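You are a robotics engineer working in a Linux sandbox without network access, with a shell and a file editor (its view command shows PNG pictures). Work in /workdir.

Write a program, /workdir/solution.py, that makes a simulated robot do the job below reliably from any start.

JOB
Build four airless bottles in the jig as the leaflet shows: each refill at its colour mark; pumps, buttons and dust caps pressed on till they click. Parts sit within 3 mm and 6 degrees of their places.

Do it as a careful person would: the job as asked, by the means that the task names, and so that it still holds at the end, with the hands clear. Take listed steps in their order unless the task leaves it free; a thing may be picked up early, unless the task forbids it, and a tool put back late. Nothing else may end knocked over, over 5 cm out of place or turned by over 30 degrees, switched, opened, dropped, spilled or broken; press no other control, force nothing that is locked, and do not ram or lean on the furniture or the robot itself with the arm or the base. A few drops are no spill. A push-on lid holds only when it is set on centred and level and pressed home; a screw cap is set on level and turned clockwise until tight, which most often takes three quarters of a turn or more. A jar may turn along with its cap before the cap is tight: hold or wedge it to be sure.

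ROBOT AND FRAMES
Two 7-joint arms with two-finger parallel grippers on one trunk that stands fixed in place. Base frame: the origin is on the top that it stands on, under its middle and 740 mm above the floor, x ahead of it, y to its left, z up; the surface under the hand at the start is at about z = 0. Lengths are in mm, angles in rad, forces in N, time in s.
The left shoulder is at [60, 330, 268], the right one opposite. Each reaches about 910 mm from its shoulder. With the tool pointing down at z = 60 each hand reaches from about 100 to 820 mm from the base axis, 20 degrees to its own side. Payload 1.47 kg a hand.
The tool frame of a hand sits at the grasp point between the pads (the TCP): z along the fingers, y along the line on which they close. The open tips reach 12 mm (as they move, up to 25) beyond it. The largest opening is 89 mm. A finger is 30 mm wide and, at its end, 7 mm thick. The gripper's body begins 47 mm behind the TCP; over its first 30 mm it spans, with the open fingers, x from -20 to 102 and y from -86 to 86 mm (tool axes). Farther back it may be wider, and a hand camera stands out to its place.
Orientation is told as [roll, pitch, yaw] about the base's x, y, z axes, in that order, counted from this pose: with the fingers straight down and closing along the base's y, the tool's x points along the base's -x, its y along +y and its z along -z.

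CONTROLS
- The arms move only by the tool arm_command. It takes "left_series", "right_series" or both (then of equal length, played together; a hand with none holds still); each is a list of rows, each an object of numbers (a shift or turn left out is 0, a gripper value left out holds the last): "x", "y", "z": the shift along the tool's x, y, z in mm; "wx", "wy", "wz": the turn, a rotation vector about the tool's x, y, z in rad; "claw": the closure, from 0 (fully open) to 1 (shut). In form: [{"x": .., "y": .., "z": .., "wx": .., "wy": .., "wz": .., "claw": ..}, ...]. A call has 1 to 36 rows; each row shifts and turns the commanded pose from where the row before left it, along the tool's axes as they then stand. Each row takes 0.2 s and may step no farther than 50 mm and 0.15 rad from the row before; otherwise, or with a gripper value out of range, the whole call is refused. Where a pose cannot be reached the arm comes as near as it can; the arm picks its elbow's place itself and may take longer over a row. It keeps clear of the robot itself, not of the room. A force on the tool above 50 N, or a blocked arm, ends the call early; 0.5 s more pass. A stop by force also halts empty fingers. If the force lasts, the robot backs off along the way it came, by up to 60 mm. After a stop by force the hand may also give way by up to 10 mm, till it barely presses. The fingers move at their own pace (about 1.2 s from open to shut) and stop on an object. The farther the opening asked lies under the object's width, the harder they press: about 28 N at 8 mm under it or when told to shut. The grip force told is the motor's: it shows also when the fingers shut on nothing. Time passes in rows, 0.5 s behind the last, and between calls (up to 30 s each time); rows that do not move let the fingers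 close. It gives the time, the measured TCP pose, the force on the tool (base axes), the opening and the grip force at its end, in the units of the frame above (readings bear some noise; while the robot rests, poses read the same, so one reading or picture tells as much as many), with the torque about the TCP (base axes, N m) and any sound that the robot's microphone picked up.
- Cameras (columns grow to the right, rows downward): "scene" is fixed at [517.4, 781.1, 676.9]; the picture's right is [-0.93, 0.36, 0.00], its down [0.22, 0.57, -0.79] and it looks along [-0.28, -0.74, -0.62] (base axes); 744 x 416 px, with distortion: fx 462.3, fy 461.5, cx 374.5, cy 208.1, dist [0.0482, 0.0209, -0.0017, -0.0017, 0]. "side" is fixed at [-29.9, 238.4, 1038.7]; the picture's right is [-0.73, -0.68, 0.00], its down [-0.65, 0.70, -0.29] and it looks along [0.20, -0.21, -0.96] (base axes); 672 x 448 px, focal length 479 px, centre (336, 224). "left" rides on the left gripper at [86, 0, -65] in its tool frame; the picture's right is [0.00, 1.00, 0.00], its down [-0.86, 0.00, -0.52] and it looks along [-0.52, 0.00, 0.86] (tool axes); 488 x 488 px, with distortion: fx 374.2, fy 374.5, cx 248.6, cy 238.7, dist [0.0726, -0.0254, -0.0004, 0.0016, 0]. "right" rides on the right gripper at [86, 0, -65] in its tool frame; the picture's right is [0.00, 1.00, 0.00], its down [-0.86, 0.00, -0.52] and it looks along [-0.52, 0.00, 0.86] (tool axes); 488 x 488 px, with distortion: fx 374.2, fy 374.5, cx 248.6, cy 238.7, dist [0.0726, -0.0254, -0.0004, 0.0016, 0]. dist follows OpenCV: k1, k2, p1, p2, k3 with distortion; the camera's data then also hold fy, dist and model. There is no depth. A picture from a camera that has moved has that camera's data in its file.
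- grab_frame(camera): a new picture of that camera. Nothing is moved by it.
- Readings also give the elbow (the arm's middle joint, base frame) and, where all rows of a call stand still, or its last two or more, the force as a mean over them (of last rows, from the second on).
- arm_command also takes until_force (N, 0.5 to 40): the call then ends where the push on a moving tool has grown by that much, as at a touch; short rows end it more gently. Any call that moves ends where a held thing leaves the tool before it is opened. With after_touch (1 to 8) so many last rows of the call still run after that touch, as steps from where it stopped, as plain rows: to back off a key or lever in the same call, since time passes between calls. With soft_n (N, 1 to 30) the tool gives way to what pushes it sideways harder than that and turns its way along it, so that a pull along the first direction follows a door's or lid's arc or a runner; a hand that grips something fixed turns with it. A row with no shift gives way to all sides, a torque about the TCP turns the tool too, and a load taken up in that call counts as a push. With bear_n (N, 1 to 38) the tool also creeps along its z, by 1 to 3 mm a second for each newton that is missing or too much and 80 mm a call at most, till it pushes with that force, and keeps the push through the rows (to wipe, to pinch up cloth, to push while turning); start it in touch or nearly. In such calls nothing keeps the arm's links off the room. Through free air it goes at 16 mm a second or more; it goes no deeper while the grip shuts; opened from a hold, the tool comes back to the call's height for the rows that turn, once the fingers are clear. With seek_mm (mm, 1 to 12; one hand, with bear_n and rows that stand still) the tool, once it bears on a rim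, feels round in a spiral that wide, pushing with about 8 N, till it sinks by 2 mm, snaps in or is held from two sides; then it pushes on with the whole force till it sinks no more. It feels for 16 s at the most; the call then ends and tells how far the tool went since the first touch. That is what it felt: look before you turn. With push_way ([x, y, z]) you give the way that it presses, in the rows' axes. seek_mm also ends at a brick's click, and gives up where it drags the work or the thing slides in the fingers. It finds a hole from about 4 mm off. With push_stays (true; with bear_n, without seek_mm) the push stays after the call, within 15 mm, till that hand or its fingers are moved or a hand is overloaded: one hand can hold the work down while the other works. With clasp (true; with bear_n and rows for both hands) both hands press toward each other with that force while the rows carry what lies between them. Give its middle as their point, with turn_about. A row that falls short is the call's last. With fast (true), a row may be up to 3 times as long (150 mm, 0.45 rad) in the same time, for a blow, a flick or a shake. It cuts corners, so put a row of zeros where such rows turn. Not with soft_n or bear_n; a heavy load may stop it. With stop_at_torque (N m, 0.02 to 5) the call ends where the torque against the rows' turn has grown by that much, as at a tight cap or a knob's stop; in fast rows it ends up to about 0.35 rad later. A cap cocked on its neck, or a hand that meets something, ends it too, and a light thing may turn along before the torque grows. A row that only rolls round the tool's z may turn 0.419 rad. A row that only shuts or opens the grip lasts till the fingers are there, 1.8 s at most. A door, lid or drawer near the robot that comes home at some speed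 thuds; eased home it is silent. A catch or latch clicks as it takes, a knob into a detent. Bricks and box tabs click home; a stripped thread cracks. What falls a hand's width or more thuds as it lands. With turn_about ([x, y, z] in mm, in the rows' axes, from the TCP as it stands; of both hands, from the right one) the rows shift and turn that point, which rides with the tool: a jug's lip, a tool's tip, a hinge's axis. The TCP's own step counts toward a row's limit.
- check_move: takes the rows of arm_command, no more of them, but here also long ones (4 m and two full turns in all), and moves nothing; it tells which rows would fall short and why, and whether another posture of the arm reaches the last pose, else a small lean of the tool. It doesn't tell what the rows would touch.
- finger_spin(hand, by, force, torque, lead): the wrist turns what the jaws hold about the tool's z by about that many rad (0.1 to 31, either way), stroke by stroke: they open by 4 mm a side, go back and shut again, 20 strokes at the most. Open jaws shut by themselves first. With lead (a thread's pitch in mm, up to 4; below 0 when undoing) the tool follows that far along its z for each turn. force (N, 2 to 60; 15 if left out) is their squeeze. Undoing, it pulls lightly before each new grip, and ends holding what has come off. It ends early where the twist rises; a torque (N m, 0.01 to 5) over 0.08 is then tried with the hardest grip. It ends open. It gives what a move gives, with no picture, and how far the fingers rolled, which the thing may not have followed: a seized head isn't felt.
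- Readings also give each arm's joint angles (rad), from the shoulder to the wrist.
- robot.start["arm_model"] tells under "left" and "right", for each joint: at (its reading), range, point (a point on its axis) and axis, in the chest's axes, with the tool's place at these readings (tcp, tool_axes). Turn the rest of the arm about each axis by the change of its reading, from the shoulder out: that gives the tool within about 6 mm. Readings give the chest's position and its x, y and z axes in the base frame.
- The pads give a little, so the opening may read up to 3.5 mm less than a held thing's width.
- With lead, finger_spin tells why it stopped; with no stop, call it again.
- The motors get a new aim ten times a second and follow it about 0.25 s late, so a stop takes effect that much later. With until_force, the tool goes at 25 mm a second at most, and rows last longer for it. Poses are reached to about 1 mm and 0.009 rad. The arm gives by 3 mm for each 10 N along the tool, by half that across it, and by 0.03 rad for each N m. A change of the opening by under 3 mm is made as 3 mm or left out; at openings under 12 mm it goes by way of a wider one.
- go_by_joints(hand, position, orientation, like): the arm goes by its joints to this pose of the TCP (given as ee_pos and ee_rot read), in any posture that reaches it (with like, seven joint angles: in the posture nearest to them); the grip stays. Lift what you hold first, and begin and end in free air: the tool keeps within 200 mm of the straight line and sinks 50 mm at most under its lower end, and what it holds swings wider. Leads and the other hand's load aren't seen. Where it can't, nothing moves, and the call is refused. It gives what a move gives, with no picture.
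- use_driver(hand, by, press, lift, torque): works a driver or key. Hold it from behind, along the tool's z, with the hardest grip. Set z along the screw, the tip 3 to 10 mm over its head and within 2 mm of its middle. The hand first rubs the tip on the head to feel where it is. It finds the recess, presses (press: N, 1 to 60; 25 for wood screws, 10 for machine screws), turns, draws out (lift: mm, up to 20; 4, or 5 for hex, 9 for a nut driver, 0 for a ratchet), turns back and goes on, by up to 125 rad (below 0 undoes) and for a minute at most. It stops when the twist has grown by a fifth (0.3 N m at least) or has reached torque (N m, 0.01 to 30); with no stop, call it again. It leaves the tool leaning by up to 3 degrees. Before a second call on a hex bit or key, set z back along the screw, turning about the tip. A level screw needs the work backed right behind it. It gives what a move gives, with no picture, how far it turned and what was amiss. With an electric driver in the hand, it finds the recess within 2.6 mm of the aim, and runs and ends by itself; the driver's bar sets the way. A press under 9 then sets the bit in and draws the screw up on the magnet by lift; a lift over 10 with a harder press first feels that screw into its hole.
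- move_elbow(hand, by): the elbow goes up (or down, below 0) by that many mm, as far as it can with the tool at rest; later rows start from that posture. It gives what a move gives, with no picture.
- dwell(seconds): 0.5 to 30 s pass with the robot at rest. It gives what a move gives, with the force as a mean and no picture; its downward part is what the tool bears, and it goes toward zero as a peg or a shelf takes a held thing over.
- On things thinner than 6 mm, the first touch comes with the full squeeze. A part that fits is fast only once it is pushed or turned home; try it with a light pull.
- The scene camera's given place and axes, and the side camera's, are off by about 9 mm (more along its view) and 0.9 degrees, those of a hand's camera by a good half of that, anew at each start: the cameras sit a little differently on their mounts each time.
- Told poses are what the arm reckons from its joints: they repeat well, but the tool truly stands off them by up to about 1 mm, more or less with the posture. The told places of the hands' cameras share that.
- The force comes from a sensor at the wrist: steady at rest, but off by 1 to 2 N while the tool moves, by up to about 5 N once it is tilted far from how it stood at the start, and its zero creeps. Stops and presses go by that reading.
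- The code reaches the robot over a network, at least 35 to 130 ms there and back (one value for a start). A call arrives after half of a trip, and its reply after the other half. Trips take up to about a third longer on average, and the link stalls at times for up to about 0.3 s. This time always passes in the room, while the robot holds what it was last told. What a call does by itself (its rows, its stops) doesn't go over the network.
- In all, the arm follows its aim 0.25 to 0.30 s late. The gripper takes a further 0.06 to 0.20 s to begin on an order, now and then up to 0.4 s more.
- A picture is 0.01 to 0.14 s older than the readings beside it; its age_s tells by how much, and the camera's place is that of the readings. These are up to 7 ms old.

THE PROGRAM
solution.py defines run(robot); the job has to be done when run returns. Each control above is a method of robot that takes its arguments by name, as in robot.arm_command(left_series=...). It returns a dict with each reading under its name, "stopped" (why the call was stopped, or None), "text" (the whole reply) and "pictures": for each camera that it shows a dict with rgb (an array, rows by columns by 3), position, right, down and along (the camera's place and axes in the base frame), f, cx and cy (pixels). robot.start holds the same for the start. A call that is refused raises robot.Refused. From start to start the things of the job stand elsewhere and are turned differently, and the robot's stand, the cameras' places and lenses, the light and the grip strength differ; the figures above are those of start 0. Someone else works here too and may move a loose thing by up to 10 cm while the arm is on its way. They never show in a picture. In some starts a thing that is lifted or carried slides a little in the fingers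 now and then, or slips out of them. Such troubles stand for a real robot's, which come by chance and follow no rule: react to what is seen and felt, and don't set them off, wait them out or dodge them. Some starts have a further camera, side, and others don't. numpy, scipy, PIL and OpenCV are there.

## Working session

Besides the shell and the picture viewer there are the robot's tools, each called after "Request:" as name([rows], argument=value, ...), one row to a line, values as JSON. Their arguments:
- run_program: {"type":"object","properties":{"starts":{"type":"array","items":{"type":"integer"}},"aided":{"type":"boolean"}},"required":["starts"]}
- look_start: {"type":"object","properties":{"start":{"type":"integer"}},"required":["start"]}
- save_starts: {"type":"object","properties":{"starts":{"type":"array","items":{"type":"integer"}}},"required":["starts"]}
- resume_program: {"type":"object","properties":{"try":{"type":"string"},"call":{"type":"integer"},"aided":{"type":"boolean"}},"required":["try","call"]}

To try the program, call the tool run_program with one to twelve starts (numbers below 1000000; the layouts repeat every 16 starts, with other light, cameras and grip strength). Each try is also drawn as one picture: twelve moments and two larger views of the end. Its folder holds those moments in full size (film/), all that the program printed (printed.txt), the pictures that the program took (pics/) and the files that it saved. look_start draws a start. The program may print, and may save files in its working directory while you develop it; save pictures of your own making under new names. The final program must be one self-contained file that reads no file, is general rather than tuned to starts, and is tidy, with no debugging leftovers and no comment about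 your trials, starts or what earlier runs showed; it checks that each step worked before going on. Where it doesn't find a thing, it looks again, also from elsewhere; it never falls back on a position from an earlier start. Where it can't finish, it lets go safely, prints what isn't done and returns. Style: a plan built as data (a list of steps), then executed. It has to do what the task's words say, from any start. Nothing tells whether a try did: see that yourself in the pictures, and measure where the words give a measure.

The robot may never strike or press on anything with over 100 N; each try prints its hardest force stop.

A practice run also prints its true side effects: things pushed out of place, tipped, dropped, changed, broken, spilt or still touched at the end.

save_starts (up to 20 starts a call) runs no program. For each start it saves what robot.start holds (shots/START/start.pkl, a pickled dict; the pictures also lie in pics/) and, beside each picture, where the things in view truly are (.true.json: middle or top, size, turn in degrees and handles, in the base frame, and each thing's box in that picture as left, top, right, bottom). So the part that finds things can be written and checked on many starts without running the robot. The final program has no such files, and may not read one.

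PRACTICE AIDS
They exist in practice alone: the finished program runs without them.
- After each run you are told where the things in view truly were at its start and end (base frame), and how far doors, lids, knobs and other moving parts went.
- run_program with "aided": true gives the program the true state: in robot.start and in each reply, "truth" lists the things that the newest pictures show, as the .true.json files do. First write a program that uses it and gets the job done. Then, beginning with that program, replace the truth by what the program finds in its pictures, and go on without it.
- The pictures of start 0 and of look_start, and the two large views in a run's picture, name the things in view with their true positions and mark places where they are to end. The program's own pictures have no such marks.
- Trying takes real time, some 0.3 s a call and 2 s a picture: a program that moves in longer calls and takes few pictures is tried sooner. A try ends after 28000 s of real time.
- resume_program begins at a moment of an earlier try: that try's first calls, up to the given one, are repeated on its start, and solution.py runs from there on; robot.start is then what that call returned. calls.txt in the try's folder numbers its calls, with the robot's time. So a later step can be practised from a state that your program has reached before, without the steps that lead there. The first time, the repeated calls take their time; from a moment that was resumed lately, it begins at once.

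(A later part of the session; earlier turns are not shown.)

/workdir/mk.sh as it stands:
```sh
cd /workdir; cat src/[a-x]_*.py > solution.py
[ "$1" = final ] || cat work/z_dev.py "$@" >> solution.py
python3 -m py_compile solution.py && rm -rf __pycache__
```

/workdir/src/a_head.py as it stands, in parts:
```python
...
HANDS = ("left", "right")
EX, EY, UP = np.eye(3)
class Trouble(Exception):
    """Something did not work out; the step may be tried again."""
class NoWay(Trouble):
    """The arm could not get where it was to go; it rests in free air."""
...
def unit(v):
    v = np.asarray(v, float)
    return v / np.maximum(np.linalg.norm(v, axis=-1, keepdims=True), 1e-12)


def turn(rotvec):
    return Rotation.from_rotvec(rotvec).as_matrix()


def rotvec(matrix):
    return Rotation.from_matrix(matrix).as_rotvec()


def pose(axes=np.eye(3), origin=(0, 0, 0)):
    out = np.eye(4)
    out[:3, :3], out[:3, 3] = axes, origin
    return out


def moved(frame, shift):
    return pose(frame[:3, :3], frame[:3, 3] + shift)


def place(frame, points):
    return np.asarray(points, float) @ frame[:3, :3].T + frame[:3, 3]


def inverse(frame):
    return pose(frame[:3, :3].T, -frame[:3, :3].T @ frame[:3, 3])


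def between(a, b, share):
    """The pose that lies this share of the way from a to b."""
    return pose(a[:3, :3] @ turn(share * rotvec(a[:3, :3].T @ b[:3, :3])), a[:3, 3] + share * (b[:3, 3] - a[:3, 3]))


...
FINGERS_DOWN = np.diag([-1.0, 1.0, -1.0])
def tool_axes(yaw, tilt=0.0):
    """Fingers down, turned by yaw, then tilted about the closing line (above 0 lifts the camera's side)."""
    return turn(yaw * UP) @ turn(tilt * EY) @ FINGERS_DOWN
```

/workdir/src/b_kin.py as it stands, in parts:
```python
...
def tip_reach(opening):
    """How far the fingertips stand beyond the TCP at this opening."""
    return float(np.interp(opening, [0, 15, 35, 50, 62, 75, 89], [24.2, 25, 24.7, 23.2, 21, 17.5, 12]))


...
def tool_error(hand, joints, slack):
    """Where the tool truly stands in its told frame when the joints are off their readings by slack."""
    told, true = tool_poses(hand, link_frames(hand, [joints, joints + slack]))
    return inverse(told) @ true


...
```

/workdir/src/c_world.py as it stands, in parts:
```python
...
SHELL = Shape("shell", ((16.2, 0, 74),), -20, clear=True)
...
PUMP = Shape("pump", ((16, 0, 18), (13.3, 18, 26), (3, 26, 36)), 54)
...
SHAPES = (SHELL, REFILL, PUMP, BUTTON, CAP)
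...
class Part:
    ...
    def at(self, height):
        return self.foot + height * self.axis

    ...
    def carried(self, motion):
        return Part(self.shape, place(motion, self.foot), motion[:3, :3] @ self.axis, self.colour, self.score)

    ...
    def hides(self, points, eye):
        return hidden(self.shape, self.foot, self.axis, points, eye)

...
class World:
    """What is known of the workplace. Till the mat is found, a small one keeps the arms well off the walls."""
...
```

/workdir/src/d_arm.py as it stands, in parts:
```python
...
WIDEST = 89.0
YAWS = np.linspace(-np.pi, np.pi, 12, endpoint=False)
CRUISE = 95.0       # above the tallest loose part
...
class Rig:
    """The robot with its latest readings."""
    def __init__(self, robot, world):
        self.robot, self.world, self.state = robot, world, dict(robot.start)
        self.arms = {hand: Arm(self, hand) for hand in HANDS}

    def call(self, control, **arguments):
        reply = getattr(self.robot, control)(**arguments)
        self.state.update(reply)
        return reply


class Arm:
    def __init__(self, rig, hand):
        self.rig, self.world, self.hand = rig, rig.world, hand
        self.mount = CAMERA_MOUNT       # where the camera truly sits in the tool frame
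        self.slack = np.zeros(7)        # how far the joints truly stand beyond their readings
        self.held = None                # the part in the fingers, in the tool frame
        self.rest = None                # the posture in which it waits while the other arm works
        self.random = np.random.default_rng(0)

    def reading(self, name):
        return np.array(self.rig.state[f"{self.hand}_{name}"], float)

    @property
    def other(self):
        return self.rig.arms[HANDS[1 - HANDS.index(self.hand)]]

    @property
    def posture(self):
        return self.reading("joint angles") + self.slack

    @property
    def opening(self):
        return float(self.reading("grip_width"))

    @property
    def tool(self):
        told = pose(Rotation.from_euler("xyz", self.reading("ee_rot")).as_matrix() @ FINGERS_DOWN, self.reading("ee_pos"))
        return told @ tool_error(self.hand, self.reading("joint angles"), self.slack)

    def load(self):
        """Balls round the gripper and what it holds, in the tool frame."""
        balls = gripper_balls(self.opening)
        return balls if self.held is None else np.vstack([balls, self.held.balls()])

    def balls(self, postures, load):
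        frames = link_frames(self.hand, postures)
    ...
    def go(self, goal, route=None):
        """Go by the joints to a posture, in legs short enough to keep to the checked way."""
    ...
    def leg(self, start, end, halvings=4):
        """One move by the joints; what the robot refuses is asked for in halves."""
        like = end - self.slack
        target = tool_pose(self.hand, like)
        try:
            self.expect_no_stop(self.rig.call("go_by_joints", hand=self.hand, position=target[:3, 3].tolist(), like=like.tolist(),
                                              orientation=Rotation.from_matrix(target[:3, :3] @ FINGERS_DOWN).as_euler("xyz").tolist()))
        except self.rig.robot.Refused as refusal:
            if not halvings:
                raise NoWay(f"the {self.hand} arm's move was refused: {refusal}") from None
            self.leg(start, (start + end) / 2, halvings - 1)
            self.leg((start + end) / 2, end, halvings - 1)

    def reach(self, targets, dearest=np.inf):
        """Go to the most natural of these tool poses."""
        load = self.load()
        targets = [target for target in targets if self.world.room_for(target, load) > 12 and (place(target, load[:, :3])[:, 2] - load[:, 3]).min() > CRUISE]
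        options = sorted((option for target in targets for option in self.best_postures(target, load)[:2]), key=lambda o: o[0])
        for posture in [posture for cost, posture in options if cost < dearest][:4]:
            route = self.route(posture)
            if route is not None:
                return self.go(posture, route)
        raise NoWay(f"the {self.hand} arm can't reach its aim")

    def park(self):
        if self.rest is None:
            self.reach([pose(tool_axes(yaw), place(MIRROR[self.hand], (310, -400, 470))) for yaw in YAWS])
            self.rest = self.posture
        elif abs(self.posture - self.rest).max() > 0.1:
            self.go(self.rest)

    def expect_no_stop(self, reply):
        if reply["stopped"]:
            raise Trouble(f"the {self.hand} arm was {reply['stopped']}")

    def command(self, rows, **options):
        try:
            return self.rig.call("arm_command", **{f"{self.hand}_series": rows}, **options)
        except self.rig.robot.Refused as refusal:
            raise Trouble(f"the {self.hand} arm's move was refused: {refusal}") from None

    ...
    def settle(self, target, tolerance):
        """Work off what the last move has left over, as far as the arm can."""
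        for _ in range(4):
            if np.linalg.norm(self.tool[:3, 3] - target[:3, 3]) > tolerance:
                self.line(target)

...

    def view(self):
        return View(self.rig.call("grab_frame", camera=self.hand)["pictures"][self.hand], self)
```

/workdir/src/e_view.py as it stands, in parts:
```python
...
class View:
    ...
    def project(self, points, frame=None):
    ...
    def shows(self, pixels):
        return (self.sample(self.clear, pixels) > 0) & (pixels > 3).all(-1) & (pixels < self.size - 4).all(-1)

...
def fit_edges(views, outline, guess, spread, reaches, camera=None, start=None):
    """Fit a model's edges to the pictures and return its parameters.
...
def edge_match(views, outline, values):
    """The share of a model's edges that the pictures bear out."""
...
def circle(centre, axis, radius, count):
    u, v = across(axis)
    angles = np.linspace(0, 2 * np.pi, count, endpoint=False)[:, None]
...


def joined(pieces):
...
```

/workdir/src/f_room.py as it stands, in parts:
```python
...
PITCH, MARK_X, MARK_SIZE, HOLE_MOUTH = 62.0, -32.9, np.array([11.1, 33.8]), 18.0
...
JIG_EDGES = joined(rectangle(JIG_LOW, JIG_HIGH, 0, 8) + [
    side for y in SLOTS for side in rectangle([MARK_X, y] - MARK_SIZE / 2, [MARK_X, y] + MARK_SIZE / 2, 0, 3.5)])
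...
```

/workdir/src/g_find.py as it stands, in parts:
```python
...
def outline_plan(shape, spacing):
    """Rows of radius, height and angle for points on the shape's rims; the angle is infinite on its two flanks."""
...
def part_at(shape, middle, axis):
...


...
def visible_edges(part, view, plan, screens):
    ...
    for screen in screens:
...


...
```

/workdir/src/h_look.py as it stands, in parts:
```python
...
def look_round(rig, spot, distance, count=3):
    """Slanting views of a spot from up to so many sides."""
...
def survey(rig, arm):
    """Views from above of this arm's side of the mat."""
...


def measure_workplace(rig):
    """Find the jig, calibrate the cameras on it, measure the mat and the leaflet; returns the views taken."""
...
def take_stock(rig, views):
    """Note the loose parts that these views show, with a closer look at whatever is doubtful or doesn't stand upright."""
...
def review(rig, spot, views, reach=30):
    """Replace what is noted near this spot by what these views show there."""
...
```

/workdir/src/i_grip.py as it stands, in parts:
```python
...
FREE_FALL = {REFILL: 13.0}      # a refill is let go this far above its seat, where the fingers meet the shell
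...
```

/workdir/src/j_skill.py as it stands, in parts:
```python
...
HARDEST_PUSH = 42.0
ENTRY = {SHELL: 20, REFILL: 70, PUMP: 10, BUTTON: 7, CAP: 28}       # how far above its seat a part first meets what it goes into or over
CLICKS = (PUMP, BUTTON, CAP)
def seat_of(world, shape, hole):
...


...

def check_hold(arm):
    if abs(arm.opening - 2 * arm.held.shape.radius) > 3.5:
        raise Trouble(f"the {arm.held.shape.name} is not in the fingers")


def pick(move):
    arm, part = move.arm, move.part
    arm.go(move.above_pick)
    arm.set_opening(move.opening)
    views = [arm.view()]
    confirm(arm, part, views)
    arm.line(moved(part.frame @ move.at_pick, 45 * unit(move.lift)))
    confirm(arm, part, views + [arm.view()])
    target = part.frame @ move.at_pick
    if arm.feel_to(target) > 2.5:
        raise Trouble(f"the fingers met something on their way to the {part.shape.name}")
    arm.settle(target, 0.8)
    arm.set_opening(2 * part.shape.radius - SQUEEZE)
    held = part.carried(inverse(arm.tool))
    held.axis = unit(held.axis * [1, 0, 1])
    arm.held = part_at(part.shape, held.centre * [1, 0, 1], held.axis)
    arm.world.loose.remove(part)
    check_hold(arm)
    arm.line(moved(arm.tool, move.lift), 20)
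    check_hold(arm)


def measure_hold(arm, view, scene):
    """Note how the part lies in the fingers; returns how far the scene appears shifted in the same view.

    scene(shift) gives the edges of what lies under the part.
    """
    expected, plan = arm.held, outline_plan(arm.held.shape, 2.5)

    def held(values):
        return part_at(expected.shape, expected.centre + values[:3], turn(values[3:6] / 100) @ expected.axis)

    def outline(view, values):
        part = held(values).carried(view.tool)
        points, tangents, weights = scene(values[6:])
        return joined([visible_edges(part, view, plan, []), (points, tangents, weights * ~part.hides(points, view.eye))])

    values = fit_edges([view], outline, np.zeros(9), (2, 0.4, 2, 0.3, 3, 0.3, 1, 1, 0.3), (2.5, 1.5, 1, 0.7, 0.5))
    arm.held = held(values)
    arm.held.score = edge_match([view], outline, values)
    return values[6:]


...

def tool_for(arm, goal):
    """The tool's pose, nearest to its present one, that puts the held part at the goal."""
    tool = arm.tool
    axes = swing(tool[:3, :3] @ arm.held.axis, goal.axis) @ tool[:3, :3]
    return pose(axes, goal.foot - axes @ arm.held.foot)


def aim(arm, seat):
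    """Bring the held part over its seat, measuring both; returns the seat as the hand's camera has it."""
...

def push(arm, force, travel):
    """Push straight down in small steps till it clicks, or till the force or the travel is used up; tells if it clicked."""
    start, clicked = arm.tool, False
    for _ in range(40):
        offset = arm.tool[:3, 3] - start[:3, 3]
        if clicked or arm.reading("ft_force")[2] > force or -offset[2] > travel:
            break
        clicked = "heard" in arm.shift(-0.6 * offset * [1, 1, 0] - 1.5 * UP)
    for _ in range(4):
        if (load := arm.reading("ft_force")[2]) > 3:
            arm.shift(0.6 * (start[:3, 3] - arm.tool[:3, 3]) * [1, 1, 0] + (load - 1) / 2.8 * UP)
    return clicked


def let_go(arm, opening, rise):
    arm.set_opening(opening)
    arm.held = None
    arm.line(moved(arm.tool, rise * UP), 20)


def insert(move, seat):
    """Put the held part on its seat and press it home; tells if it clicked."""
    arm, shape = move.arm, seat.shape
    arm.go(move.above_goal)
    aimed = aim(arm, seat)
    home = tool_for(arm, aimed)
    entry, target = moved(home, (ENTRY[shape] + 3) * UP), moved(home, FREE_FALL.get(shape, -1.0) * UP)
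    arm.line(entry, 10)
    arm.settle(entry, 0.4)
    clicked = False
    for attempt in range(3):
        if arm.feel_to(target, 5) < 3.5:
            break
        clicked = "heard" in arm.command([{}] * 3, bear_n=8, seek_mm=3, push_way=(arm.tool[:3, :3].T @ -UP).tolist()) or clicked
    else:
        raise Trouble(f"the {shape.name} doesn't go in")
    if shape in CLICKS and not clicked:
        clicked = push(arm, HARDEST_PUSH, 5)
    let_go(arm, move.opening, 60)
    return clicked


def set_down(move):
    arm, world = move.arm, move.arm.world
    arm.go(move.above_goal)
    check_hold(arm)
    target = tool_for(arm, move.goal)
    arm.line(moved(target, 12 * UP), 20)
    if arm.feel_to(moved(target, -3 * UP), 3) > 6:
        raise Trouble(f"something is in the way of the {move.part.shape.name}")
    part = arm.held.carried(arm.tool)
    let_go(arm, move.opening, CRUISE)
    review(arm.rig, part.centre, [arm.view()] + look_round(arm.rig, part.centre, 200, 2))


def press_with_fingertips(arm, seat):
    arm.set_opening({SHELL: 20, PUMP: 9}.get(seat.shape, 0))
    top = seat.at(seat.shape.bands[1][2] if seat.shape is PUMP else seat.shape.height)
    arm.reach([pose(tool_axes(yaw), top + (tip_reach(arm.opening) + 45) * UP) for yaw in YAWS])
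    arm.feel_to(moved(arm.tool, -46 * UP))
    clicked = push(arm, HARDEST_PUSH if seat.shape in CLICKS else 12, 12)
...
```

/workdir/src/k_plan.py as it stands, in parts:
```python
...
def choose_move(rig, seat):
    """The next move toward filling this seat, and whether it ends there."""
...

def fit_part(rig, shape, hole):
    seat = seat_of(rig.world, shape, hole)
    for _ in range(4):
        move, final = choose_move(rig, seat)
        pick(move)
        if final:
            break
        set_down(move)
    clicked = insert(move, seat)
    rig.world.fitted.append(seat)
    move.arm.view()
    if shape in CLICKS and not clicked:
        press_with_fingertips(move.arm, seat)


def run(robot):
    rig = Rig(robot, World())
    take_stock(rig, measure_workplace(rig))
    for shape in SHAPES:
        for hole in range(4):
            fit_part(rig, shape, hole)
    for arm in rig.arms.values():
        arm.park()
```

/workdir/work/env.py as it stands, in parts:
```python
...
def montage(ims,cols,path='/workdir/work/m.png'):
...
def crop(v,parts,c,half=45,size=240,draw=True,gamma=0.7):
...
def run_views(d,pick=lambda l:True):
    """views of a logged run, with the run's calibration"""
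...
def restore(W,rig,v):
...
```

View /workdir/work/m.png

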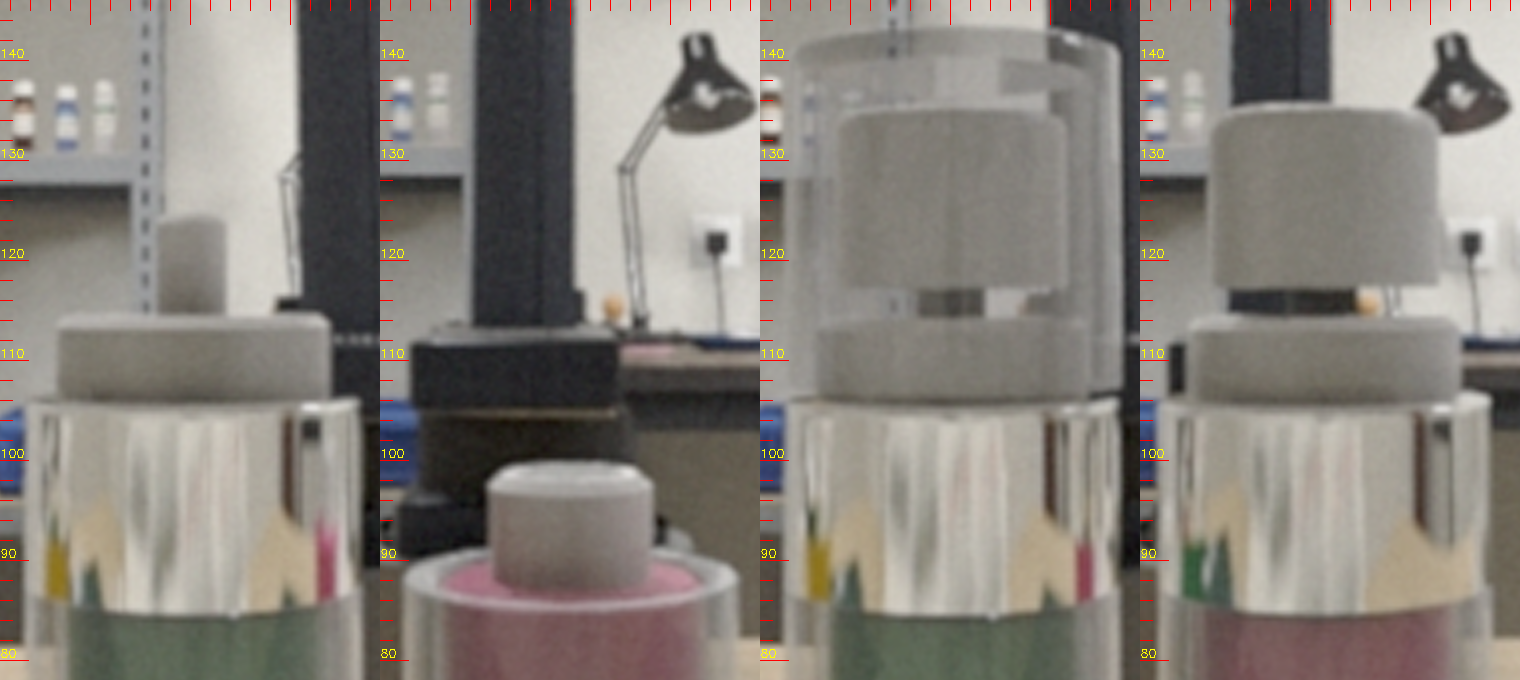

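```bash
cd /workdir
python3 - <<'EOF'
p='src/d_arm.py'; s=open(p).read()
s=s.replace('''        self.arms = {hand: Arm(self, hand) for hand in HANDS}
''','''        self.arms = {hand: Arm(self, hand) for hand in HANDS}
        self.clicks = 0
''')
s=s.replace('''        self.state.update(reply)
''','''        self.state.update(reply)
        self.clicks += any(sound in str(reply.get("heard")) for sound in ("snap", "click"))
''')
s=s.replace('''        self.rest = None  ''','''        self.aim = self.told            # the pose last commanded
        self.rest = None  ''')
s=s.replace('''    @property
    def tool(self):
        told = pose(Rotation.from_euler("xyz", self.reading("ee_rot")).as_matrix() @ FINGERS_DOWN, self.reading("ee_pos"))
        return told @ tool_error(self.hand, self.reading("joint angles"), self.slack)
''','''    @property
    def force(self):
        return self.reading("ft_force")

    @property
    def told(self):
        return pose(Rotation.from_euler("xyz", self.reading("ee_rot")).as_matrix() @ FINGERS_DOWN, self.reading("ee_pos"))

    @property
    def error(self):
        return tool_error(self.hand, self.reading("joint angles"), self.slack)

    @property
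    def tool(self):
        return self.told @ self.error
''')
a=s.index('        try:\n            self.expect_no_stop(self.rig.call("go_by'); b=s.index('    def reach(self')
s=s[:a]+'''        try:
            reply = self.rig.call("go_by_joints", hand=self.hand, position=target[:3, 3].tolist(), like=like.tolist(),
                                  orientation=Rotation.from_matrix(target[:3, :3] @ FINGERS_DOWN).as_euler("xyz").tolist())
        except self.rig.robot.Refused as refusal:
            if not halvings:
                raise NoWay(f"the {self.hand} arm's move was refused: {refusal}") from None
            self.leg(start, (start + end) / 2, halvings - 1)
            self.leg((start + end) / 2, end, halvings - 1)
        else:
            self.note_aim(target, reply)
            self.expect_no_stop(reply)

'''+s[b:]
a=s.index('    def command(self'); b=s.index('    def view(self')
s=s[:a]+'''    def note_aim(self, aim, reply):
        """The commanded pose holds, unless the arm was stopped or stands off it without bearing on anything."""
        astray = np.linalg.norm(aim[:3, 3] - self.told[:3, 3]) > 2.5 + np.linalg.norm(self.force)
        self.aim = self.told if reply["stopped"] or astray else aim

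    def command(self, rows, aim, **options):
        try:
            reply = self.rig.call("arm_command", **{f"{self.hand}_series": rows}, **options)
        except self.rig.robot.Refused as refusal:
            raise Trouble(f"the {self.hand} arm's move was refused: {refusal}") from None
        self.note_aim(aim, reply)
        if "until_force" not in options and "seek_mm" not in options or "left the tool" in str(reply["stopped"]):
            self.expect_no_stop(reply)

    def steer(self, target, step=30.0, **options):
        """Lead the commanded pose straight to the target."""
        start, end = self.aim, target @ inverse(self.error)
        shift, spin = end[:3, 3] - start[:3, 3], rotvec(start[:3, :3].T @ end[:3, :3])
        count = min(34, max(1, math.ceil(np.linalg.norm(shift) / step), math.ceil(np.linalg.norm(spin) / 0.12)))
        steps = [np.r_[between(start, end, i / count)[:3, :3].T @ shift, spin] / count for i in range(count)]
        self.command([dict(zip(("x", "y", "z", "wx", "wy", "wz"), row.tolist())) for row in steps], end, **options)

    def line(self, target, step=30.0):
        """Move the tool straight to the target through free air."""
        self.steer(target, step)
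        if np.linalg.norm(self.tool[:3, 3] - target[:3, 3]) > 8:
            raise Trouble(f"the {self.hand} arm fell short of its aim")

    def feel_to(self, target, force=4.0):
        """Move straight toward the target till something is touched; tells how far short of it the tool stays."""
        way = unit(target[:3, 3] - self.tool[:3, 3])
        self.steer(target, 5.0, until_force=force)
        return float((target[:3, 3] - self.tool[:3, 3]) @ way)

    def seek(self, width):
        """Bear down lightly and feel round for the way in."""
        self.command([{}] * 3, self.aim, bear_n=8, seek_mm=width, push_way=(-self.tool[2, :3]).tolist())
        self.aim = self.told

    def set_opening(self, opening):
        self.command([{"claw": float(np.clip(1 - opening / WIDEST, 0, 1))}], self.aim)

'''+s[b:]
open(p,'w').write(s)

p='src/j_skill.py'; s=open(p).read()
s=s.replace("    arm.settle(target, 0.8)\n","")
a=s.index('def measure_hold'); b=s.index('def tool_for')
s=s[:a]+'''def measure_hold(arm, seat=None):
    """Look how the part lies in the fingers; returns how far the bottle with this seat stands off its place in the same view."""
    check_hold(arm)
    view, expected, plan = arm.view(), arm.held, outline_plan(arm.held.shape, 2.5)
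    points, tangents, weights = bottle_edges(arm.world, seat, view) if seat else (np.empty((0, 3)), np.empty((0, 3)), np.empty(0))
    weights = weights * view.shows(view.project(points))
    view.clear[:] = 1

    def held(values):
        return part_at(expected.shape, expected.centre + values[:3], turn(values[3:6] / 100) @ expected.axis)

    def outline(view, values):
        part = held(values).carried(view.tool)
        return joined([visible_edges(part, view, plan, []), (points + values[6:], tangents, weights * ~part.hides(points, view.eye))])

    values = fit_edges([view], outline, np.zeros(9), (2, 0.4, 2, 0.3, 3, 0.3, 1, 1, 0.3), (2.5, 1.5, 1, 0.7, 0.5))
    arm.held = held(values)
    arm.held.score = edge_match([view], outline, values)
    return values[6:]


def bottle_edges(world, seat, view):
    """The edges of what a part is to go into or onto."""
    below = [part for part in world.fitted if np.linalg.norm((part.foot - seat.foot)[:2]) < 10]
    if below:
        return joined([visible_edges(part, view, outline_plan(part.shape, 2.5), [p for p in world.fitted if p is not part]) for part in below[-2:]])
    points, tangents = joined([circle(seat.at(-seat.shape.seat), UP, HOLE_MOUTH, 40), (place(world.jig, JIG_EDGES[0]), JIG_EDGES[1] @ world.jig[:3, :3].T)])
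    covered = np.any([part.hides(points, view.eye) for part in world.fitted], 0)
    return points, tangents, 1.0 * (np.linalg.norm(points - seat.foot, axis=1) < 75) * ~covered


'''+s[b:]
s=s.replace('''        check_hold(arm)
        view = arm.view()
        aimed = seat.carried(pose(origin=measure_hold(arm, view, bottle_edges(arm.world, seat, view))))
''','''        aimed = seat.carried(pose(origin=measure_hold(arm, seat)))
''')
a=s.index('def push(arm'); b=s.index('def let_go')
s=s[:a]+'''def push(arm, home, force):
    """Push straight down through this tool pose in small steps till it clicks, or till the force or the travel is used up."""
    clicks, lead = arm.rig.clicks, moved(home, (arm.tool[2, 3] - home[2, 3]) * UP)
    for _ in range(40):
        offset = arm.tool[:3, 3] - home[:3, 3]
        if arm.rig.clicks > clicks or arm.force[2] > force or offset[2] < -4:
            break
        lead = moved(lead, -0.4 * offset * [1, 1, 0] - 1.5 * UP)
        arm.steer(lead)
    arm.steer(moved(home, (arm.tool[2, 3] - home[2, 3]) * UP), 6)


'''+s[b:]
a=s.index('def insert(move'); 
s=s[:a]+'''def insert(move, seat):
    """Put the held part on its seat and press it home."""
    arm, shape, clicks = move.arm, seat.shape, move.arm.rig.clicks
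    arm.go(move.above_goal)
    home = tool_for(arm, aim(arm, seat))
    target = moved(home, FREE_FALL.get(shape, -1.0) * UP)
    arm.line(moved(home, (ENTRY[shape] + 4) * UP), 10)
    for width in (0, 0, 2, 4, 0):
        if width:
            arm.seek(width)
        if arm.feel_to(target, 5) < 3.5:
            break
    else:
        raise Trouble(f"the {shape.name} doesn't go in")
    if shape in CLICKS and arm.rig.clicks == clicks:
        push(arm, home, HARDEST_PUSH)
    let_go(arm, move.opening, 60)


def set_down(move):
    arm = move.arm
    arm.go(move.above_goal)
    measure_hold(arm)
    target = tool_for(arm, move.goal)
    arm.line(moved(target, 12 * UP), 20)
    if arm.feel_to(moved(target, -3 * UP), 3) > 6:
        raise Trouble(f"something is in the way of the {move.part.shape.name}")
    part = arm.held.carried(arm.tool)
    let_go(arm, move.opening, CRUISE)
    review(arm.rig, part.centre, [arm.view()] + look_round(arm.rig, part.centre, 200, 2))


def press_with_fingertips(arm, seat):
    arm.set_opening({SHELL: 20, PUMP: 9}.get(seat.shape, 0))
    top = seat.at(seat.shape.bands[1][2] if seat.shape is PUMP else seat.shape.height)
    arm.reach([pose(tool_axes(yaw), top + (tip_reach(arm.opening) + 45) * UP) for yaw in YAWS])
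    home = moved(arm.tool, -45 * UP)
    arm.feel_to(home)
    push(arm, home, HARDEST_PUSH if seat.shape in CLICKS else 12)
    arm.line(moved(home, 50 * UP))


def come_free(arm):
    """After a mishap: let go unless the part is still held, and rise."""
    if arm.held is not None and abs(arm.opening - 2 * arm.held.shape.radius) > 3.5:
        arm.set_opening(2 * arm.held.shape.radius + 12)
        arm.held = None
    if arm.tool[2, 3] < 200:
        arm.steer(moved(arm.tool, min(200 - arm.tool[2, 3], 100) * UP), 20, until_force=15)
'''
open(p,'w').write(s)

p='src/k_plan.py'; s=open(p).read()
a=s.index('def fit_part')
s=s[:a]+'''def fit_part(rig, shape, hole):
    seat = seat_of(rig.world, shape, hole)
    for _ in range(4):
        move, final = choose_move(rig, seat)
        pick(move)
        if final:
            break
        set_down(move)
    clicks = rig.clicks
    insert(move, seat)
    rig.world.fitted.append(seat)
    move.arm.view()
    if shape in CLICKS and rig.clicks == clicks:
        press_with_fingertips(move.arm, seat)


def recover(rig):
    for arm in rig.arms.values():
        come_free(arm)
    take_stock(rig, [view for arm in rig.arms.values() for view in survey(rig, arm)])


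def run(robot):
    rig = Rig(robot, World())
    take_stock(rig, measure_workplace(rig))
    for shape in SHAPES:
        for hole in range(4):
            for attempt in range(2):
                try:
                    fit_part(rig, shape, hole)
                    break
                except Trouble:
                    if any(arm.held for arm in rig.arms.values()):
                        for arm in rig.arms.values():
                            come_free(arm)
                        if any(arm.held for arm in rig.arms.values()):
                            raise
                    recover(rig)
            else:
                return
    for arm in rig.arms.values():
        arm.park()
'''
open(p,'w').write(s)
EOF
bash mk.sh
```

```text
(no output)
```

Request:
run_program(starts=[0,2,5,9])

```text
start 0: the program ran to its end; ended at 203 s after 143 calls; force stops 0; side effects: none; picture: runs/020_start0/film.png
truly, at the start (base frame, mm): outer shell middle [168.0, 251.0, 37.0], turned 32.0 degrees; serum refill middle [355.0, 424.0, 50.0], turned 123.0 degrees; outer shell middle [484.0, 225.0, 47.0], turned 118.0 degrees; serum refill middle [138.0, 420.0, 13.0], turned -91.0 degrees; outer shell middle [457.0, 166.0, 47.0], turned 2.0 degrees; serum refill middle [445.0, 365.0, 50.0], turned -105.0 degrees; outer shell middle [361.0, 50.0, 47.0], turned -78.0 degrees; serum refill middle [301.0, 367.0, 50.0], turned -80.0 degrees; airless pump middle [175.0, -270.0, 23.0], turned -171.0 degrees; push button middle [196.0, 55.0, 19.0], turned -53.0 degrees; dust cap middle [212.0, 119.0, 27.0], turned 22.0 degrees; airless pump middle [480.0, -7.0, 28.0], turned 165.0 degrees; push button middle [327.0, -206.0, 19.0], turned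 -148.0 degrees; dust cap middle [395.0, -128.0, 27.0], turned 180.0 degrees; airless pump middle [426.0, 79.0, 28.0], turned -158.0 degrees; push button middle [335.0, -267.0, 19.0], turned 165.0 degrees
truly, at the end (base frame, mm): outer shell middle [168.0, 251.0, 37.0], turned 32.0 degrees; serum refill middle [355.0, 424.0, 50.0], turned 123.0 degrees; outer shell middle [484.0, 225.0, 47.0], turned 118.0 degrees; serum refill middle [138.0, 420.0, 13.0], turned -91.0 degrees; outer shell middle [457.0, 166.0, 47.0], turned 2.0 degrees; serum refill middle [445.0, 365.0, 50.0], turned -105.0 degrees; outer shell middle [361.0, 50.0, 47.0], turned -78.0 degrees; serum refill middle [301.0, 367.0, 50.0], turned -80.0 degrees; airless pump middle [175.0, -270.0, 23.0], turned -171.0 degrees; push button middle [196.0, 55.0, 19.0], turned -53.0 degrees; dust cap middle [212.0, 119.0, 27.0], turned 22.0 degrees; airless pump middle [480.0, -7.0, 28.0], turned 165.0 degrees; push button middle [327.0, -206.0, 19.0], turned -148.0 degrees; dust cap middle [395.0, -128.0, 27.0], turned 180.0 degrees; airless pump middle [426.0, 79.0, 28.0], turned -158.0 degrees; push button middle [335.0, -267.0, 19.0], turned 165.0 degrees
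orld, low, high), world), []
                  ~~~~~^^^^^^^^^^^^^^^^^^^^^^^^^^^^^^^^^^^^^^^^^^^^^^^^^
  File "solution.py", line 1040, in lumps
    marked, known = np.sum([sighting.at(points) for sighting in sightings], 0)
    ^^^^^^^^^^^^^
TypeError: cannot unpack non-iterable numpy.float64 object

start 2: the program ran to its end; ended at 441 s after 341 calls; force stops 0; side effects: none; picture: runs/020_start2/film.png
truly, at the start (base frame, mm): outer shell middle [255.0, 382.0, 47.0], turned -180.0 degrees; serum refill middle [346.0, 282.0, 50.0], turned 162.0 degrees; outer shell middle [324.0, 220.0, 47.0], turned -90.0 degrees; serum refill middle [163.0, 263.0, 40.0], turned 154.0 degrees; outer shell middle [444.0, 154.0, 47.0], turned 52.0 degrees; serum refill middle [434.0, 299.0, 50.0], turned 149.0 degrees; outer shell middle [372.0, 16.0, 47.0], turned -116.0 degrees; serum refill middle [317.0, 344.0, 50.0], turned -81.0 degrees; airless pump middle [172.0, -52.0, 23.0], turned 6.0 degrees; push button middle [207.0, -378.0, 19.0], turned -105.0 degrees; dust cap middle [189.0, -294.0, 27.0], turned -23.0 degrees; airless pump middle [485.0, 14.0, 28.0], turned 99.0 degrees; push button middle [324.0, -331.0, 19.0], turned -99.0 degrees; dust cap middle [433.0, -396.0, 27.0], turned 114.0 degrees; airless pump middle [452.0, -127.0, 28.0], turned 174.0 degrees; push button middle [375.0, -206.0, 19.0], turned -147.0 degrees
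truly, at the end (base frame, mm): outer shell middle [290.0, 114.0, 53.0], turned 135.0 degrees; serum refill middle [346.0, 282.0, 50.0], turned 162.0 degrees; outer shell middle [290.0, 51.0, 53.0], turned -120.0 degrees; serum refill middle [163.0, 263.0, 40.0], turned 154.0 degrees; outer shell middle [290.0, -11.0, 53.0], turned 22.0 degrees; serum refill middle [290.0, -11.0, 60.0], turned 30.0 degrees; outer shell middle [290.0, -72.0, 53.0], turned -116.0 degrees; serum refill middle [290.0, -73.0, 60.0], turned -139.0 degrees; airless pump middle [172.0, -52.0, 23.0], turned 6.0 degrees; dust cap middle [189.0, -294.0, 27.0], turned -23.0 degrees; airless pump middle [485.0, 14.0, 28.0], turned 99.0 degrees; push button middle [324.0, -331.0, 19.0], turned -99.0 degrees; dust cap middle [433.0, -396.0, 27.0], turned 114.0 degrees; airless pump middle [452.0, -127.0, 28.0], turned 174.0 degrees; push button middle [375.0, -206.0, 19.0], turned -147.0 degrees; dust cap middle [330.0, -270.0, 27.0], turned 79.0 degrees

start 5: the program ran to its end; ended at 548 s after 370 calls; force stops 0; side effects: none; picture: runs/020_start5/film.png
truly, at the start (base frame, mm): outer shell middle [204.0, 471.0, 47.0], turned -65.0 degrees; serum refill middle [404.0, 360.0, 50.0], turned -79.0 degrees; outer shell middle [402.0, 107.0, 47.0], turned -91.0 degrees; serum refill middle [235.0, 363.0, 50.0], turned 87.0 degrees; outer shell middle [460.0, 118.0, 47.0], turned -112.0 degrees; serum refill middle [556.0, 358.0, 13.0], turned -92.0 degrees; outer shell middle [445.0, 26.0, 47.0], turned 171.0 degrees; serum refill middle [316.0, 406.0, 50.0], turned -169.0 degrees; airless pump middle [170.0, -203.0, 18.0], turned -72.0 degrees; push button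 middle [190.0, -52.0, 19.0], turned 60.0 degrees; dust cap middle [164.0, -127.0, 17.0], turned -90.0 degrees; airless pump middle [282.0, -63.0, 28.0], turned 33.0 degrees; push button middle [369.0, -200.0, 19.0], turned -178.0 degrees; dust cap middle [375.0, -153.0, 27.0], turned -165.0 degrees; airless pump middle [355.0, 200.0, 28.0], turned 95.0 degrees; push button middle [442.0, -154.0, 19.0], turned 37.0 degrees
truly, at the end (base frame, mm): outer shell middle [291.0, 213.0, 53.0], turned -124.0 degrees; serum refill middle [404.0, 360.0, 50.0], turned -79.0 degrees; outer shell middle [290.0, 28.0, 53.0], turned -61.0 degrees; serum refill middle [235.0, 363.0, 50.0], turned 87.0 degrees; outer shell middle [290.0, 151.0, 53.0], turned -98.0 degrees; serum refill middle [556.0, 358.0, 13.0], turned -92.0 degrees; outer shell middle [289.0, 89.0, 53.0], turned -129.0 degrees; serum refill middle [291.0, 28.0, 60.0], turned 102.0 degrees; airless pump middle [170.0, -203.0, 18.0], turned -72.0 degrees; push button middle [190.0, -52.0, 19.0], turned 60.0 degrees; dust cap middle [164.0, -127.0, 17.0], turned -90.0 degrees; airless pump middle [282.0, -63.0, 28.0], turned 33.0 degrees; push button middle [369.0, -200.0, 19.0], turned -178.0 degrees; dust cap middle [375.0, -153.0, 27.0], turned -165.0 degrees; airless pump middle [355.0, 200.0, 28.0], turned 95.0 degrees; push button middle [442.0, -154.0, 19.0], turned 37.0 degrees

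start 9: the program ran to its end; ended at 434 s after 301 calls; force stops 0; side effects: airless refill is still touched; picture: runs/020_start9/film.png
truly, at the start (base frame, mm): outer shell middle [132.0, 232.0, 16.0], turned -169.0 degrees; serum refill middle [421.0, 439.0, 50.0], turned 89.0 degrees; outer shell middle [387.0, 301.0, 47.0], turned -144.0 degrees; serum refill middle [256.0, 443.0, 50.0], turned 107.0 degrees; outer shell middle [373.0, 150.0, 47.0], turned 28.0 degrees; serum refill middle [452.0, 365.0, 50.0], turned -112.0 degrees; outer shell middle [382.0, 89.0, 47.0], turned 130.0 degrees; serum refill middle [327.0, 431.0, 50.0], turned -93.0 degrees; airless pump middle [166.0, 107.0, 18.0], turned 120.0 degrees; push button middle [261.0, -262.0, 19.0], turned -77.0 degrees; dust cap middle [169.0, 50.0, 21.0], turned -107.0 degrees; airless pump middle [476.0, 159.0, 28.0], turned 18.0 degrees; push button middle [279.0, -178.0, 19.0], turned -127.0 degrees; dust cap middle [357.0, -231.0, 27.0], turned 8.0 degrees; airless pump middle [335.0, -94.0, 28.0], turned -67.0 degrees; push button middle [408.0, -228.0, 19.0], turned 26.0 degrees
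truly, at the end (base frame, mm): outer shell middle [290.0, 213.0, 53.0], turned 136.0 degrees; serum refill middle [287.0, 216.0, 158.0], turned 60.0 degrees; outer shell middle [291.0, 151.0, 53.0], turned -175.0 degrees; serum refill middle [291.0, 151.0, 60.0], turned 29.0 degrees; outer shell middle [290.0, 89.0, 53.0], turned 14.0 degrees; serum refill middle [290.0, 89.0, 60.0], turned -157.0 degrees; outer shell middle [290.0, 27.0, 53.0], turned 58.0 degrees; serum refill middle [289.0, 27.0, 60.0], turned -169.0 degrees; airless pump middle [166.0, 107.0, 18.0], turned 120.0 degrees; push button middle [261.0, -262.0, 19.0], turned -77.0 degrees; dust cap middle [169.0, 50.0, 21.0], turned -107.0 degrees; airless pump middle [476.0, 159.0, 28.0], turned 18.0 degrees; push button middle [279.0, -178.0, 19.0], turned -127.0 degrees; dust cap middle [357.0, -231.0, 27.0], turned 8.0 degrees; airless pump middle [335.0, -94.0, 28.0], turned -67.0 degrees; push button middle [408.0, -228.0, 19.0], turned 26.0 degrees
solution.py:1621: RuntimeWarning: invalid value encountered in arccos
  if isinstance(x, Move): return f"Move({x.arm.hand} {_d(x.part)} -> {_d(x.goal)} pitch {np.degrees(np.arccos(-x.at_pick[2, 2])):.0f} open {x.opening} toolz {(x.part.frame @ x.at_pick)[:3, 2]})"
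", line 1577, in fit_part
    insert(move, seat)
    ~~~~~~^^^^^^^^^^^^
  File "solution.py", line 1650, in _g
    try: r = f(*a, **k)
             ~^^^^^^^^^
  File "solution.py", line 1513, in insert
    raise Trouble(f"the {shape.name} doesn't go in")
<run_path>.Trouble: the refill doesn't go in
```

```bash
cd /workdir; cat > work/sum.sh <<'EOF'
# short summary of runs: troubles, odd parts, seeks
for d in "$@"; do for r in runs/$d*; do echo "== $r $(tail -1 $r/calls.txt)"; grep -E '^\[[^]]*\] +! (pick|insert|choose_move|set_down|take_stock|aim_x|measure_workplace|press)|seek_mm|> press|> set_down|> recover|Error' $r/out.txt | sed 's/stopped in row.*//; s/  */ /g' | cut -c1-190; done; done
EOF
bash work/sum.sh 020; for s in 2 5 9; do grep -A21 '< take_stock' runs/020_start$s/out.txt | head -22 | tr -s ' \n' ' ' | cut -c1-1100; echo; done; tail -22 runs/020_start9/out.txt | head -1;  awk '/> fit_part  refill 3/,/Trouble/' runs/020_start9/out.txt | tail -14 | cut -c1-170
```

```text
== runs/020_start0 138 202.8 s grab_frame
[ 138 202.7] ! find_parts TypeError cannot unpack non-iterable numpy.float64 object
[ 138 202.7] ! review TypeError cannot unpack non-iterable numpy.float64 object
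[ 138 202.7] ! take_stock TypeError cannot unpack non-iterable numpy.float64 object
TypeError: cannot unpack non-iterable numpy.float64 object
== runs/020_start2 331 440.9 s grab_frame
[ 226 296.2] ! pick NoWay the left arm's move was refused: it found no way there; nothing moved
[ 226 296.2] > recover 
[ 283 378.5] ! pick NoWay the left arm's move was refused: it found no way there; nothing moved
[ 283 378.5] > recover 
== runs/020_start5 370 547.6 s grab_frame
[ 237 342.3] ! choose_move Trouble no refill can be reached
[ 237 342.3] > recover 
[ 303 439.9] ! choose_move Trouble no refill can be reached
[ 303 439.9] > recover 
== runs/020_start9 301 434.2 s arm_command
[ 188 266.9] > set_down Move(right shell[131.5 231.9 16.1][0.98 0.19 0. ](0.41) -> shell[409.1 60. 47. ](0.00) pitch 60 open 50.4 toolz [-0.45 -0.32 -0.84])
[ 296 412.4] . l 3 {'bear_n': 8, 'seek_mm': 2} [289.5 212.2 173.6] F [-0.1 -1.6 7.5] w 25.7 the left tool went since the first touch: [-0.7, 1.6, -0.4]
[ 298 430.5] . l 3 {'bear_n': 8, 'seek_mm': 4} [288.7 213.4 172.4] F [ 0.1 -1.2 8. ] w 25.7 the left tool went since the first touch: [-0.5, 0.3, -1.1]
[ 300 432.5] ! insert Trouble the refill doesn't go in
[ 116 161.8] < take_stock None shell[254.5 381.8 47. ](0.74) shell[323.7 219.9 47. ](0.74) shell[443.5 154. 47. ](0.72) shell[371.4 16.5 47. ](0.58) refill[345.6 282.1 50. ]pink(0.81) refill[433.8 298.5 50. ]yellow(0.76) refill[162.5 263.5 40. ]green(0.70) refill[316.1 343.8 50. ]blue(0.70) pump[483.9 14.1 28. ](0.57) pump[171.3 -51.8 21.3][-0.37 0. 0.93](0.72) pump[ 451.8 -126.1 28. ](0.54) pump[370. 100. 28.](0.43) button[ 206. -377.3 18.5](0.82) button[ 362.2 -353.9 18.5](0.77) button[ 374. -205.5 18.5](0.72) button[ 322.6 -330. 18.5](0.70) dust cap[ 188. -293.4 26.5](0.83) dust cap[ 431.9 -394.3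 26.5](0.65) dust cap[ 328.1 -269.7 26.5](0.63) dust cap[ 500.1 -354.1 26.5](0.62) 21.9s [ 116 161.8] > fit_part shell 0 

[ 146 228.9] < take_stock None shell[443.8 25.7 47. ](0.72) shell[458.5 117.5 47. ](0.68) shell[203.6 470.5 47. ](0.62) shell[400.5 106. 47. ](0.48) refill[403.5 359.3 50. ]pink(0.77) refill[234.1 362.5 50. ]green(0.76) refill[315.6 405.7 50. ]blue(0.68) refill[554.9 357.3 13. ][ 1. -0.01 0. ]yellow(0.52) pump[ 169.4 -202.4 18. ](0.72) pump[353.7 198.2 28. ](0.57) pump[454. 263.7 28. ](0.56) pump[280.2 -63.9 28. ](0.51) button[ 441.2 -154. 18.5](0.83) button[ 426.7 -303.8 18.5](0.78) button[ 368.1 -199.9 18.5](0.77) button[189.5 -52. 18.5](0.65) dust cap[ 374. -153.4 26.5](0.68) dust cap[ 322.2 -264.5 26.5](0.67) dust cap[ 164. -127. 16.3][1. 0.01 0. ](0.55) dust cap[ 537.1 -155.8 16.2][-0.96 0.27 0. ](0.39) 25.3s [ 146 228.9] > fit_part shell 0 

[ 127 184.2] < take_stock None shell[386.2 300.1 47. ](0.73) shell[380.7 88. 47. ](0.65) shell[371.6 149.8 47. ](0.58) shell[131.5 231.4 16.2][0.99 0.15 0. ](0.41) refill[326.6 430.2 50. ]blue(0.78) refill[451.4 364.2 50. ]yellow(0.77) refill[255.6 442.3 50. ]green(0.70) refill[420.3 438.2 50. ]pink(0.69) pump[474.1 158.1 28. ](0.63) pump[166.1 107.5 18. ](0.62) pump[333.8 -94. 28. ](0.45) pump[370.3 242.1 28. ](0.48) button[ 406.6 -228.3 18.5](0.77) button[ 260.2 -262.7 18.5](0.76) button[ 503.6 -291.3 18.5](0.72) button[ 278. -178.6 18.5](0.70) dust cap[ 442.5 -298.1 26.5](0.62) dust cap[ 375.8 -299.7 26.5](0.59) dust cap[ 356. -231.6 26.5](0.58) dust cap[167.6 50.7 19.2][-0.34 -0.04 0.94](0.62) 21.8s [ 127 184.2] > fit_part shell 0 

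[ 300  432.5] ! fit_part Trouble the refill doesn't go in
[ 290  391.0]   > aim left refill[289.  212.4  60. ]pink(0.00)
[ 291  392.0]       . l 2  [288.9 212.3 195.9] F [0.6 0.2 0. ] w 25.7   
[ 291  392.0]    > measure_hold left refill[289.  212.4  60. ]pink(0.00)
[ 292  392.0]    < measure_hold [ 0.02 -0.47 -0.02] refill[-0.5  0.1 43.9][ 0. -0. -1.](0.62) 0.1s
[ 292  392.0]   < aim refill[289.  211.9  60. ]pink(0.00)  0.1s
[ 293  393.1]       . l 2  [288.5 211.5 178. ] F [ 0.6  0.2 -0.3] w 25.7   
[ 294  394.2]       . l 13 {'until_force': 5} [289.7 211.2 174.1] F [ 0.7 -0.1  0.6] w 25.7  stopped in row 3 (left hand): the force on the tool changed by as much as was
[ 295  395.2]       . l 12 {'until_force': 5} [289.3 211.3 174.2] F [0.1 0.3 1.1] w 25.7  stopped in row 2 (left hand): the force on the tool changed by as much as was as
[ 296  412.4]       . l 3 {'bear_n': 8, 'seek_mm': 2} [289.5 212.2 173.6] F [-0.1 -1.6  7.5] w 25.7   the left tool went since the first touch: [-0.7, 1.6, -0.4]
[ 297  413.3]       . l 12 {'until_force': 5} [289.3 212.7 173.6] F [0.2 0.1 1.1] w 25.7  stopped in row 2 (left hand): the force on the tool changed by as much as was as
[ 298  430.5]       . l 3 {'bear_n': 8, 'seek_mm': 4} [288.7 213.4 172.4] F [ 0.1 -1.2  8. ] w 25.7   the left tool went since the first touch: [-0.5, 0.3, -1.1]
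[ 299  431.5]       . l 12 {'until_force': 5} [288.5 214.3 172.6] F [ 0.4 -0.4  0.7] w 25.7  stopped in row 2 (left hand): the force on the tool changed by as much as was
[ 300  432.5]       . l 12 {'until_force': 5} [288.  214.8 172.5] F [ 0.7 -0.2  0.8] w 25.7  stopped in row 2 (left hand): the force on the tool changed by as much as was
[ 300  432.5]  ! insert Trouble the refill doesn't go in
```

```bash
cd /workdir && cat > work/v2.py <<'EOF'
exec(open('/workdir/work/env.py').read())
# usage: run n n n : hover pictures with the fit
W,rig,V=run_views(sys.argv[1],lambda l:str(l['n']) in sys.argv[2:])
ims=[]
def dots(im,px,col):
    for q in px: cv2.circle(im,(int(q[0]*8),int(q[1]*8)),8,col,-1,cv2.LINE_AA,3)
for v in V:
    restore(W,rig,v); a=v.arm; h=a.held; a.view=lambda v=v:v
    seat=seat_of(W,h.shape,len(W.fitted)%4); sh=measure_hold(a,seat); p=a.held.carried(v.tool)
    c=p.at(-2); half,size=36,500
    px=v.project(c); k=size/(2*half*v.focal[0]/np.linalg.norm(v.eye-c)); im=crop(v,[],c,half,size)
    pts,t,w=visible_edges(p,v,outline_plan(p.shape,3),[]); dots(im,(v.project(pts[w>.15])-px)*k+size/2,(255,0,0))
    pts,t,w=bottle_edges(W,seat,v); w=w*~p.hides(pts,v.eye); dots(im,(v.project(pts[w>.15]+sh)-px)*k+size/2,(0,255,255))
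    ims.append(im); print(v.n,sh,a.held.centre,a.held.axis,a.held.score)
montage(ims,3)
EOF
grep -B1 '< measure_hold.*refill' runs/020_start9/out.txt | grep '<' | cut -c1-120; python3 work/v2.py 020_start9 292 $(grep '< measure_hold.*refill' runs/020_start9/out.txt | head -2 | cut -c2-5)
```

```text
[ 235  326.3]    < measure_hold [-0.45  0.44  0.05] refill[-0.1  0.3 44.5][ 0.   -0.01 -1.  ](0.62) 0.1s
[ 253  347.1]    < measure_hold [-0.21 -0.65 -0.02] refill[-1.  -0.1 45.3][ 0.01  0.   -1.  ](0.63) 0.1s
[ 255  348.0]    < measure_hold [-0.52 -0.63 -0.03] refill[-1.2 -0.1 46.1][ 0.02  0.   -1.  ](0.71) 0.0s
[ 273  370.0]    < measure_hold [ 0.04 -0.84 -0.02] refill[-1.4  0.2 44.9][-0. -0. -1.](0.63) 0.1s
[ 275  370.8]    < measure_hold [-0.23 -1.09 -0.04] refill[-1.7  0.3 45.3][-0. -0. -1.](0.64) 0.1s
[ 292  392.0]    < measure_hold [ 0.02 -0.47 -0.02] refill[-0.5  0.1 43.9][ 0. -0. -1.](0.62) 0.1s
235 [-0.45  0.44  0.05] [-0.08  0.33 44.48] [ 0. -0. -1.] 0.6236410717163454
253 [-0.21 -0.65 -0.02] [-1.01 -0.09 45.3 ] [ 0.01  0.   -1.  ] 0.6315116449887731
292 [ 0.02 -0.47 -0.02] [-0.55  0.1  43.89] [ 0. -0. -1.] 0.6242597058082597
```

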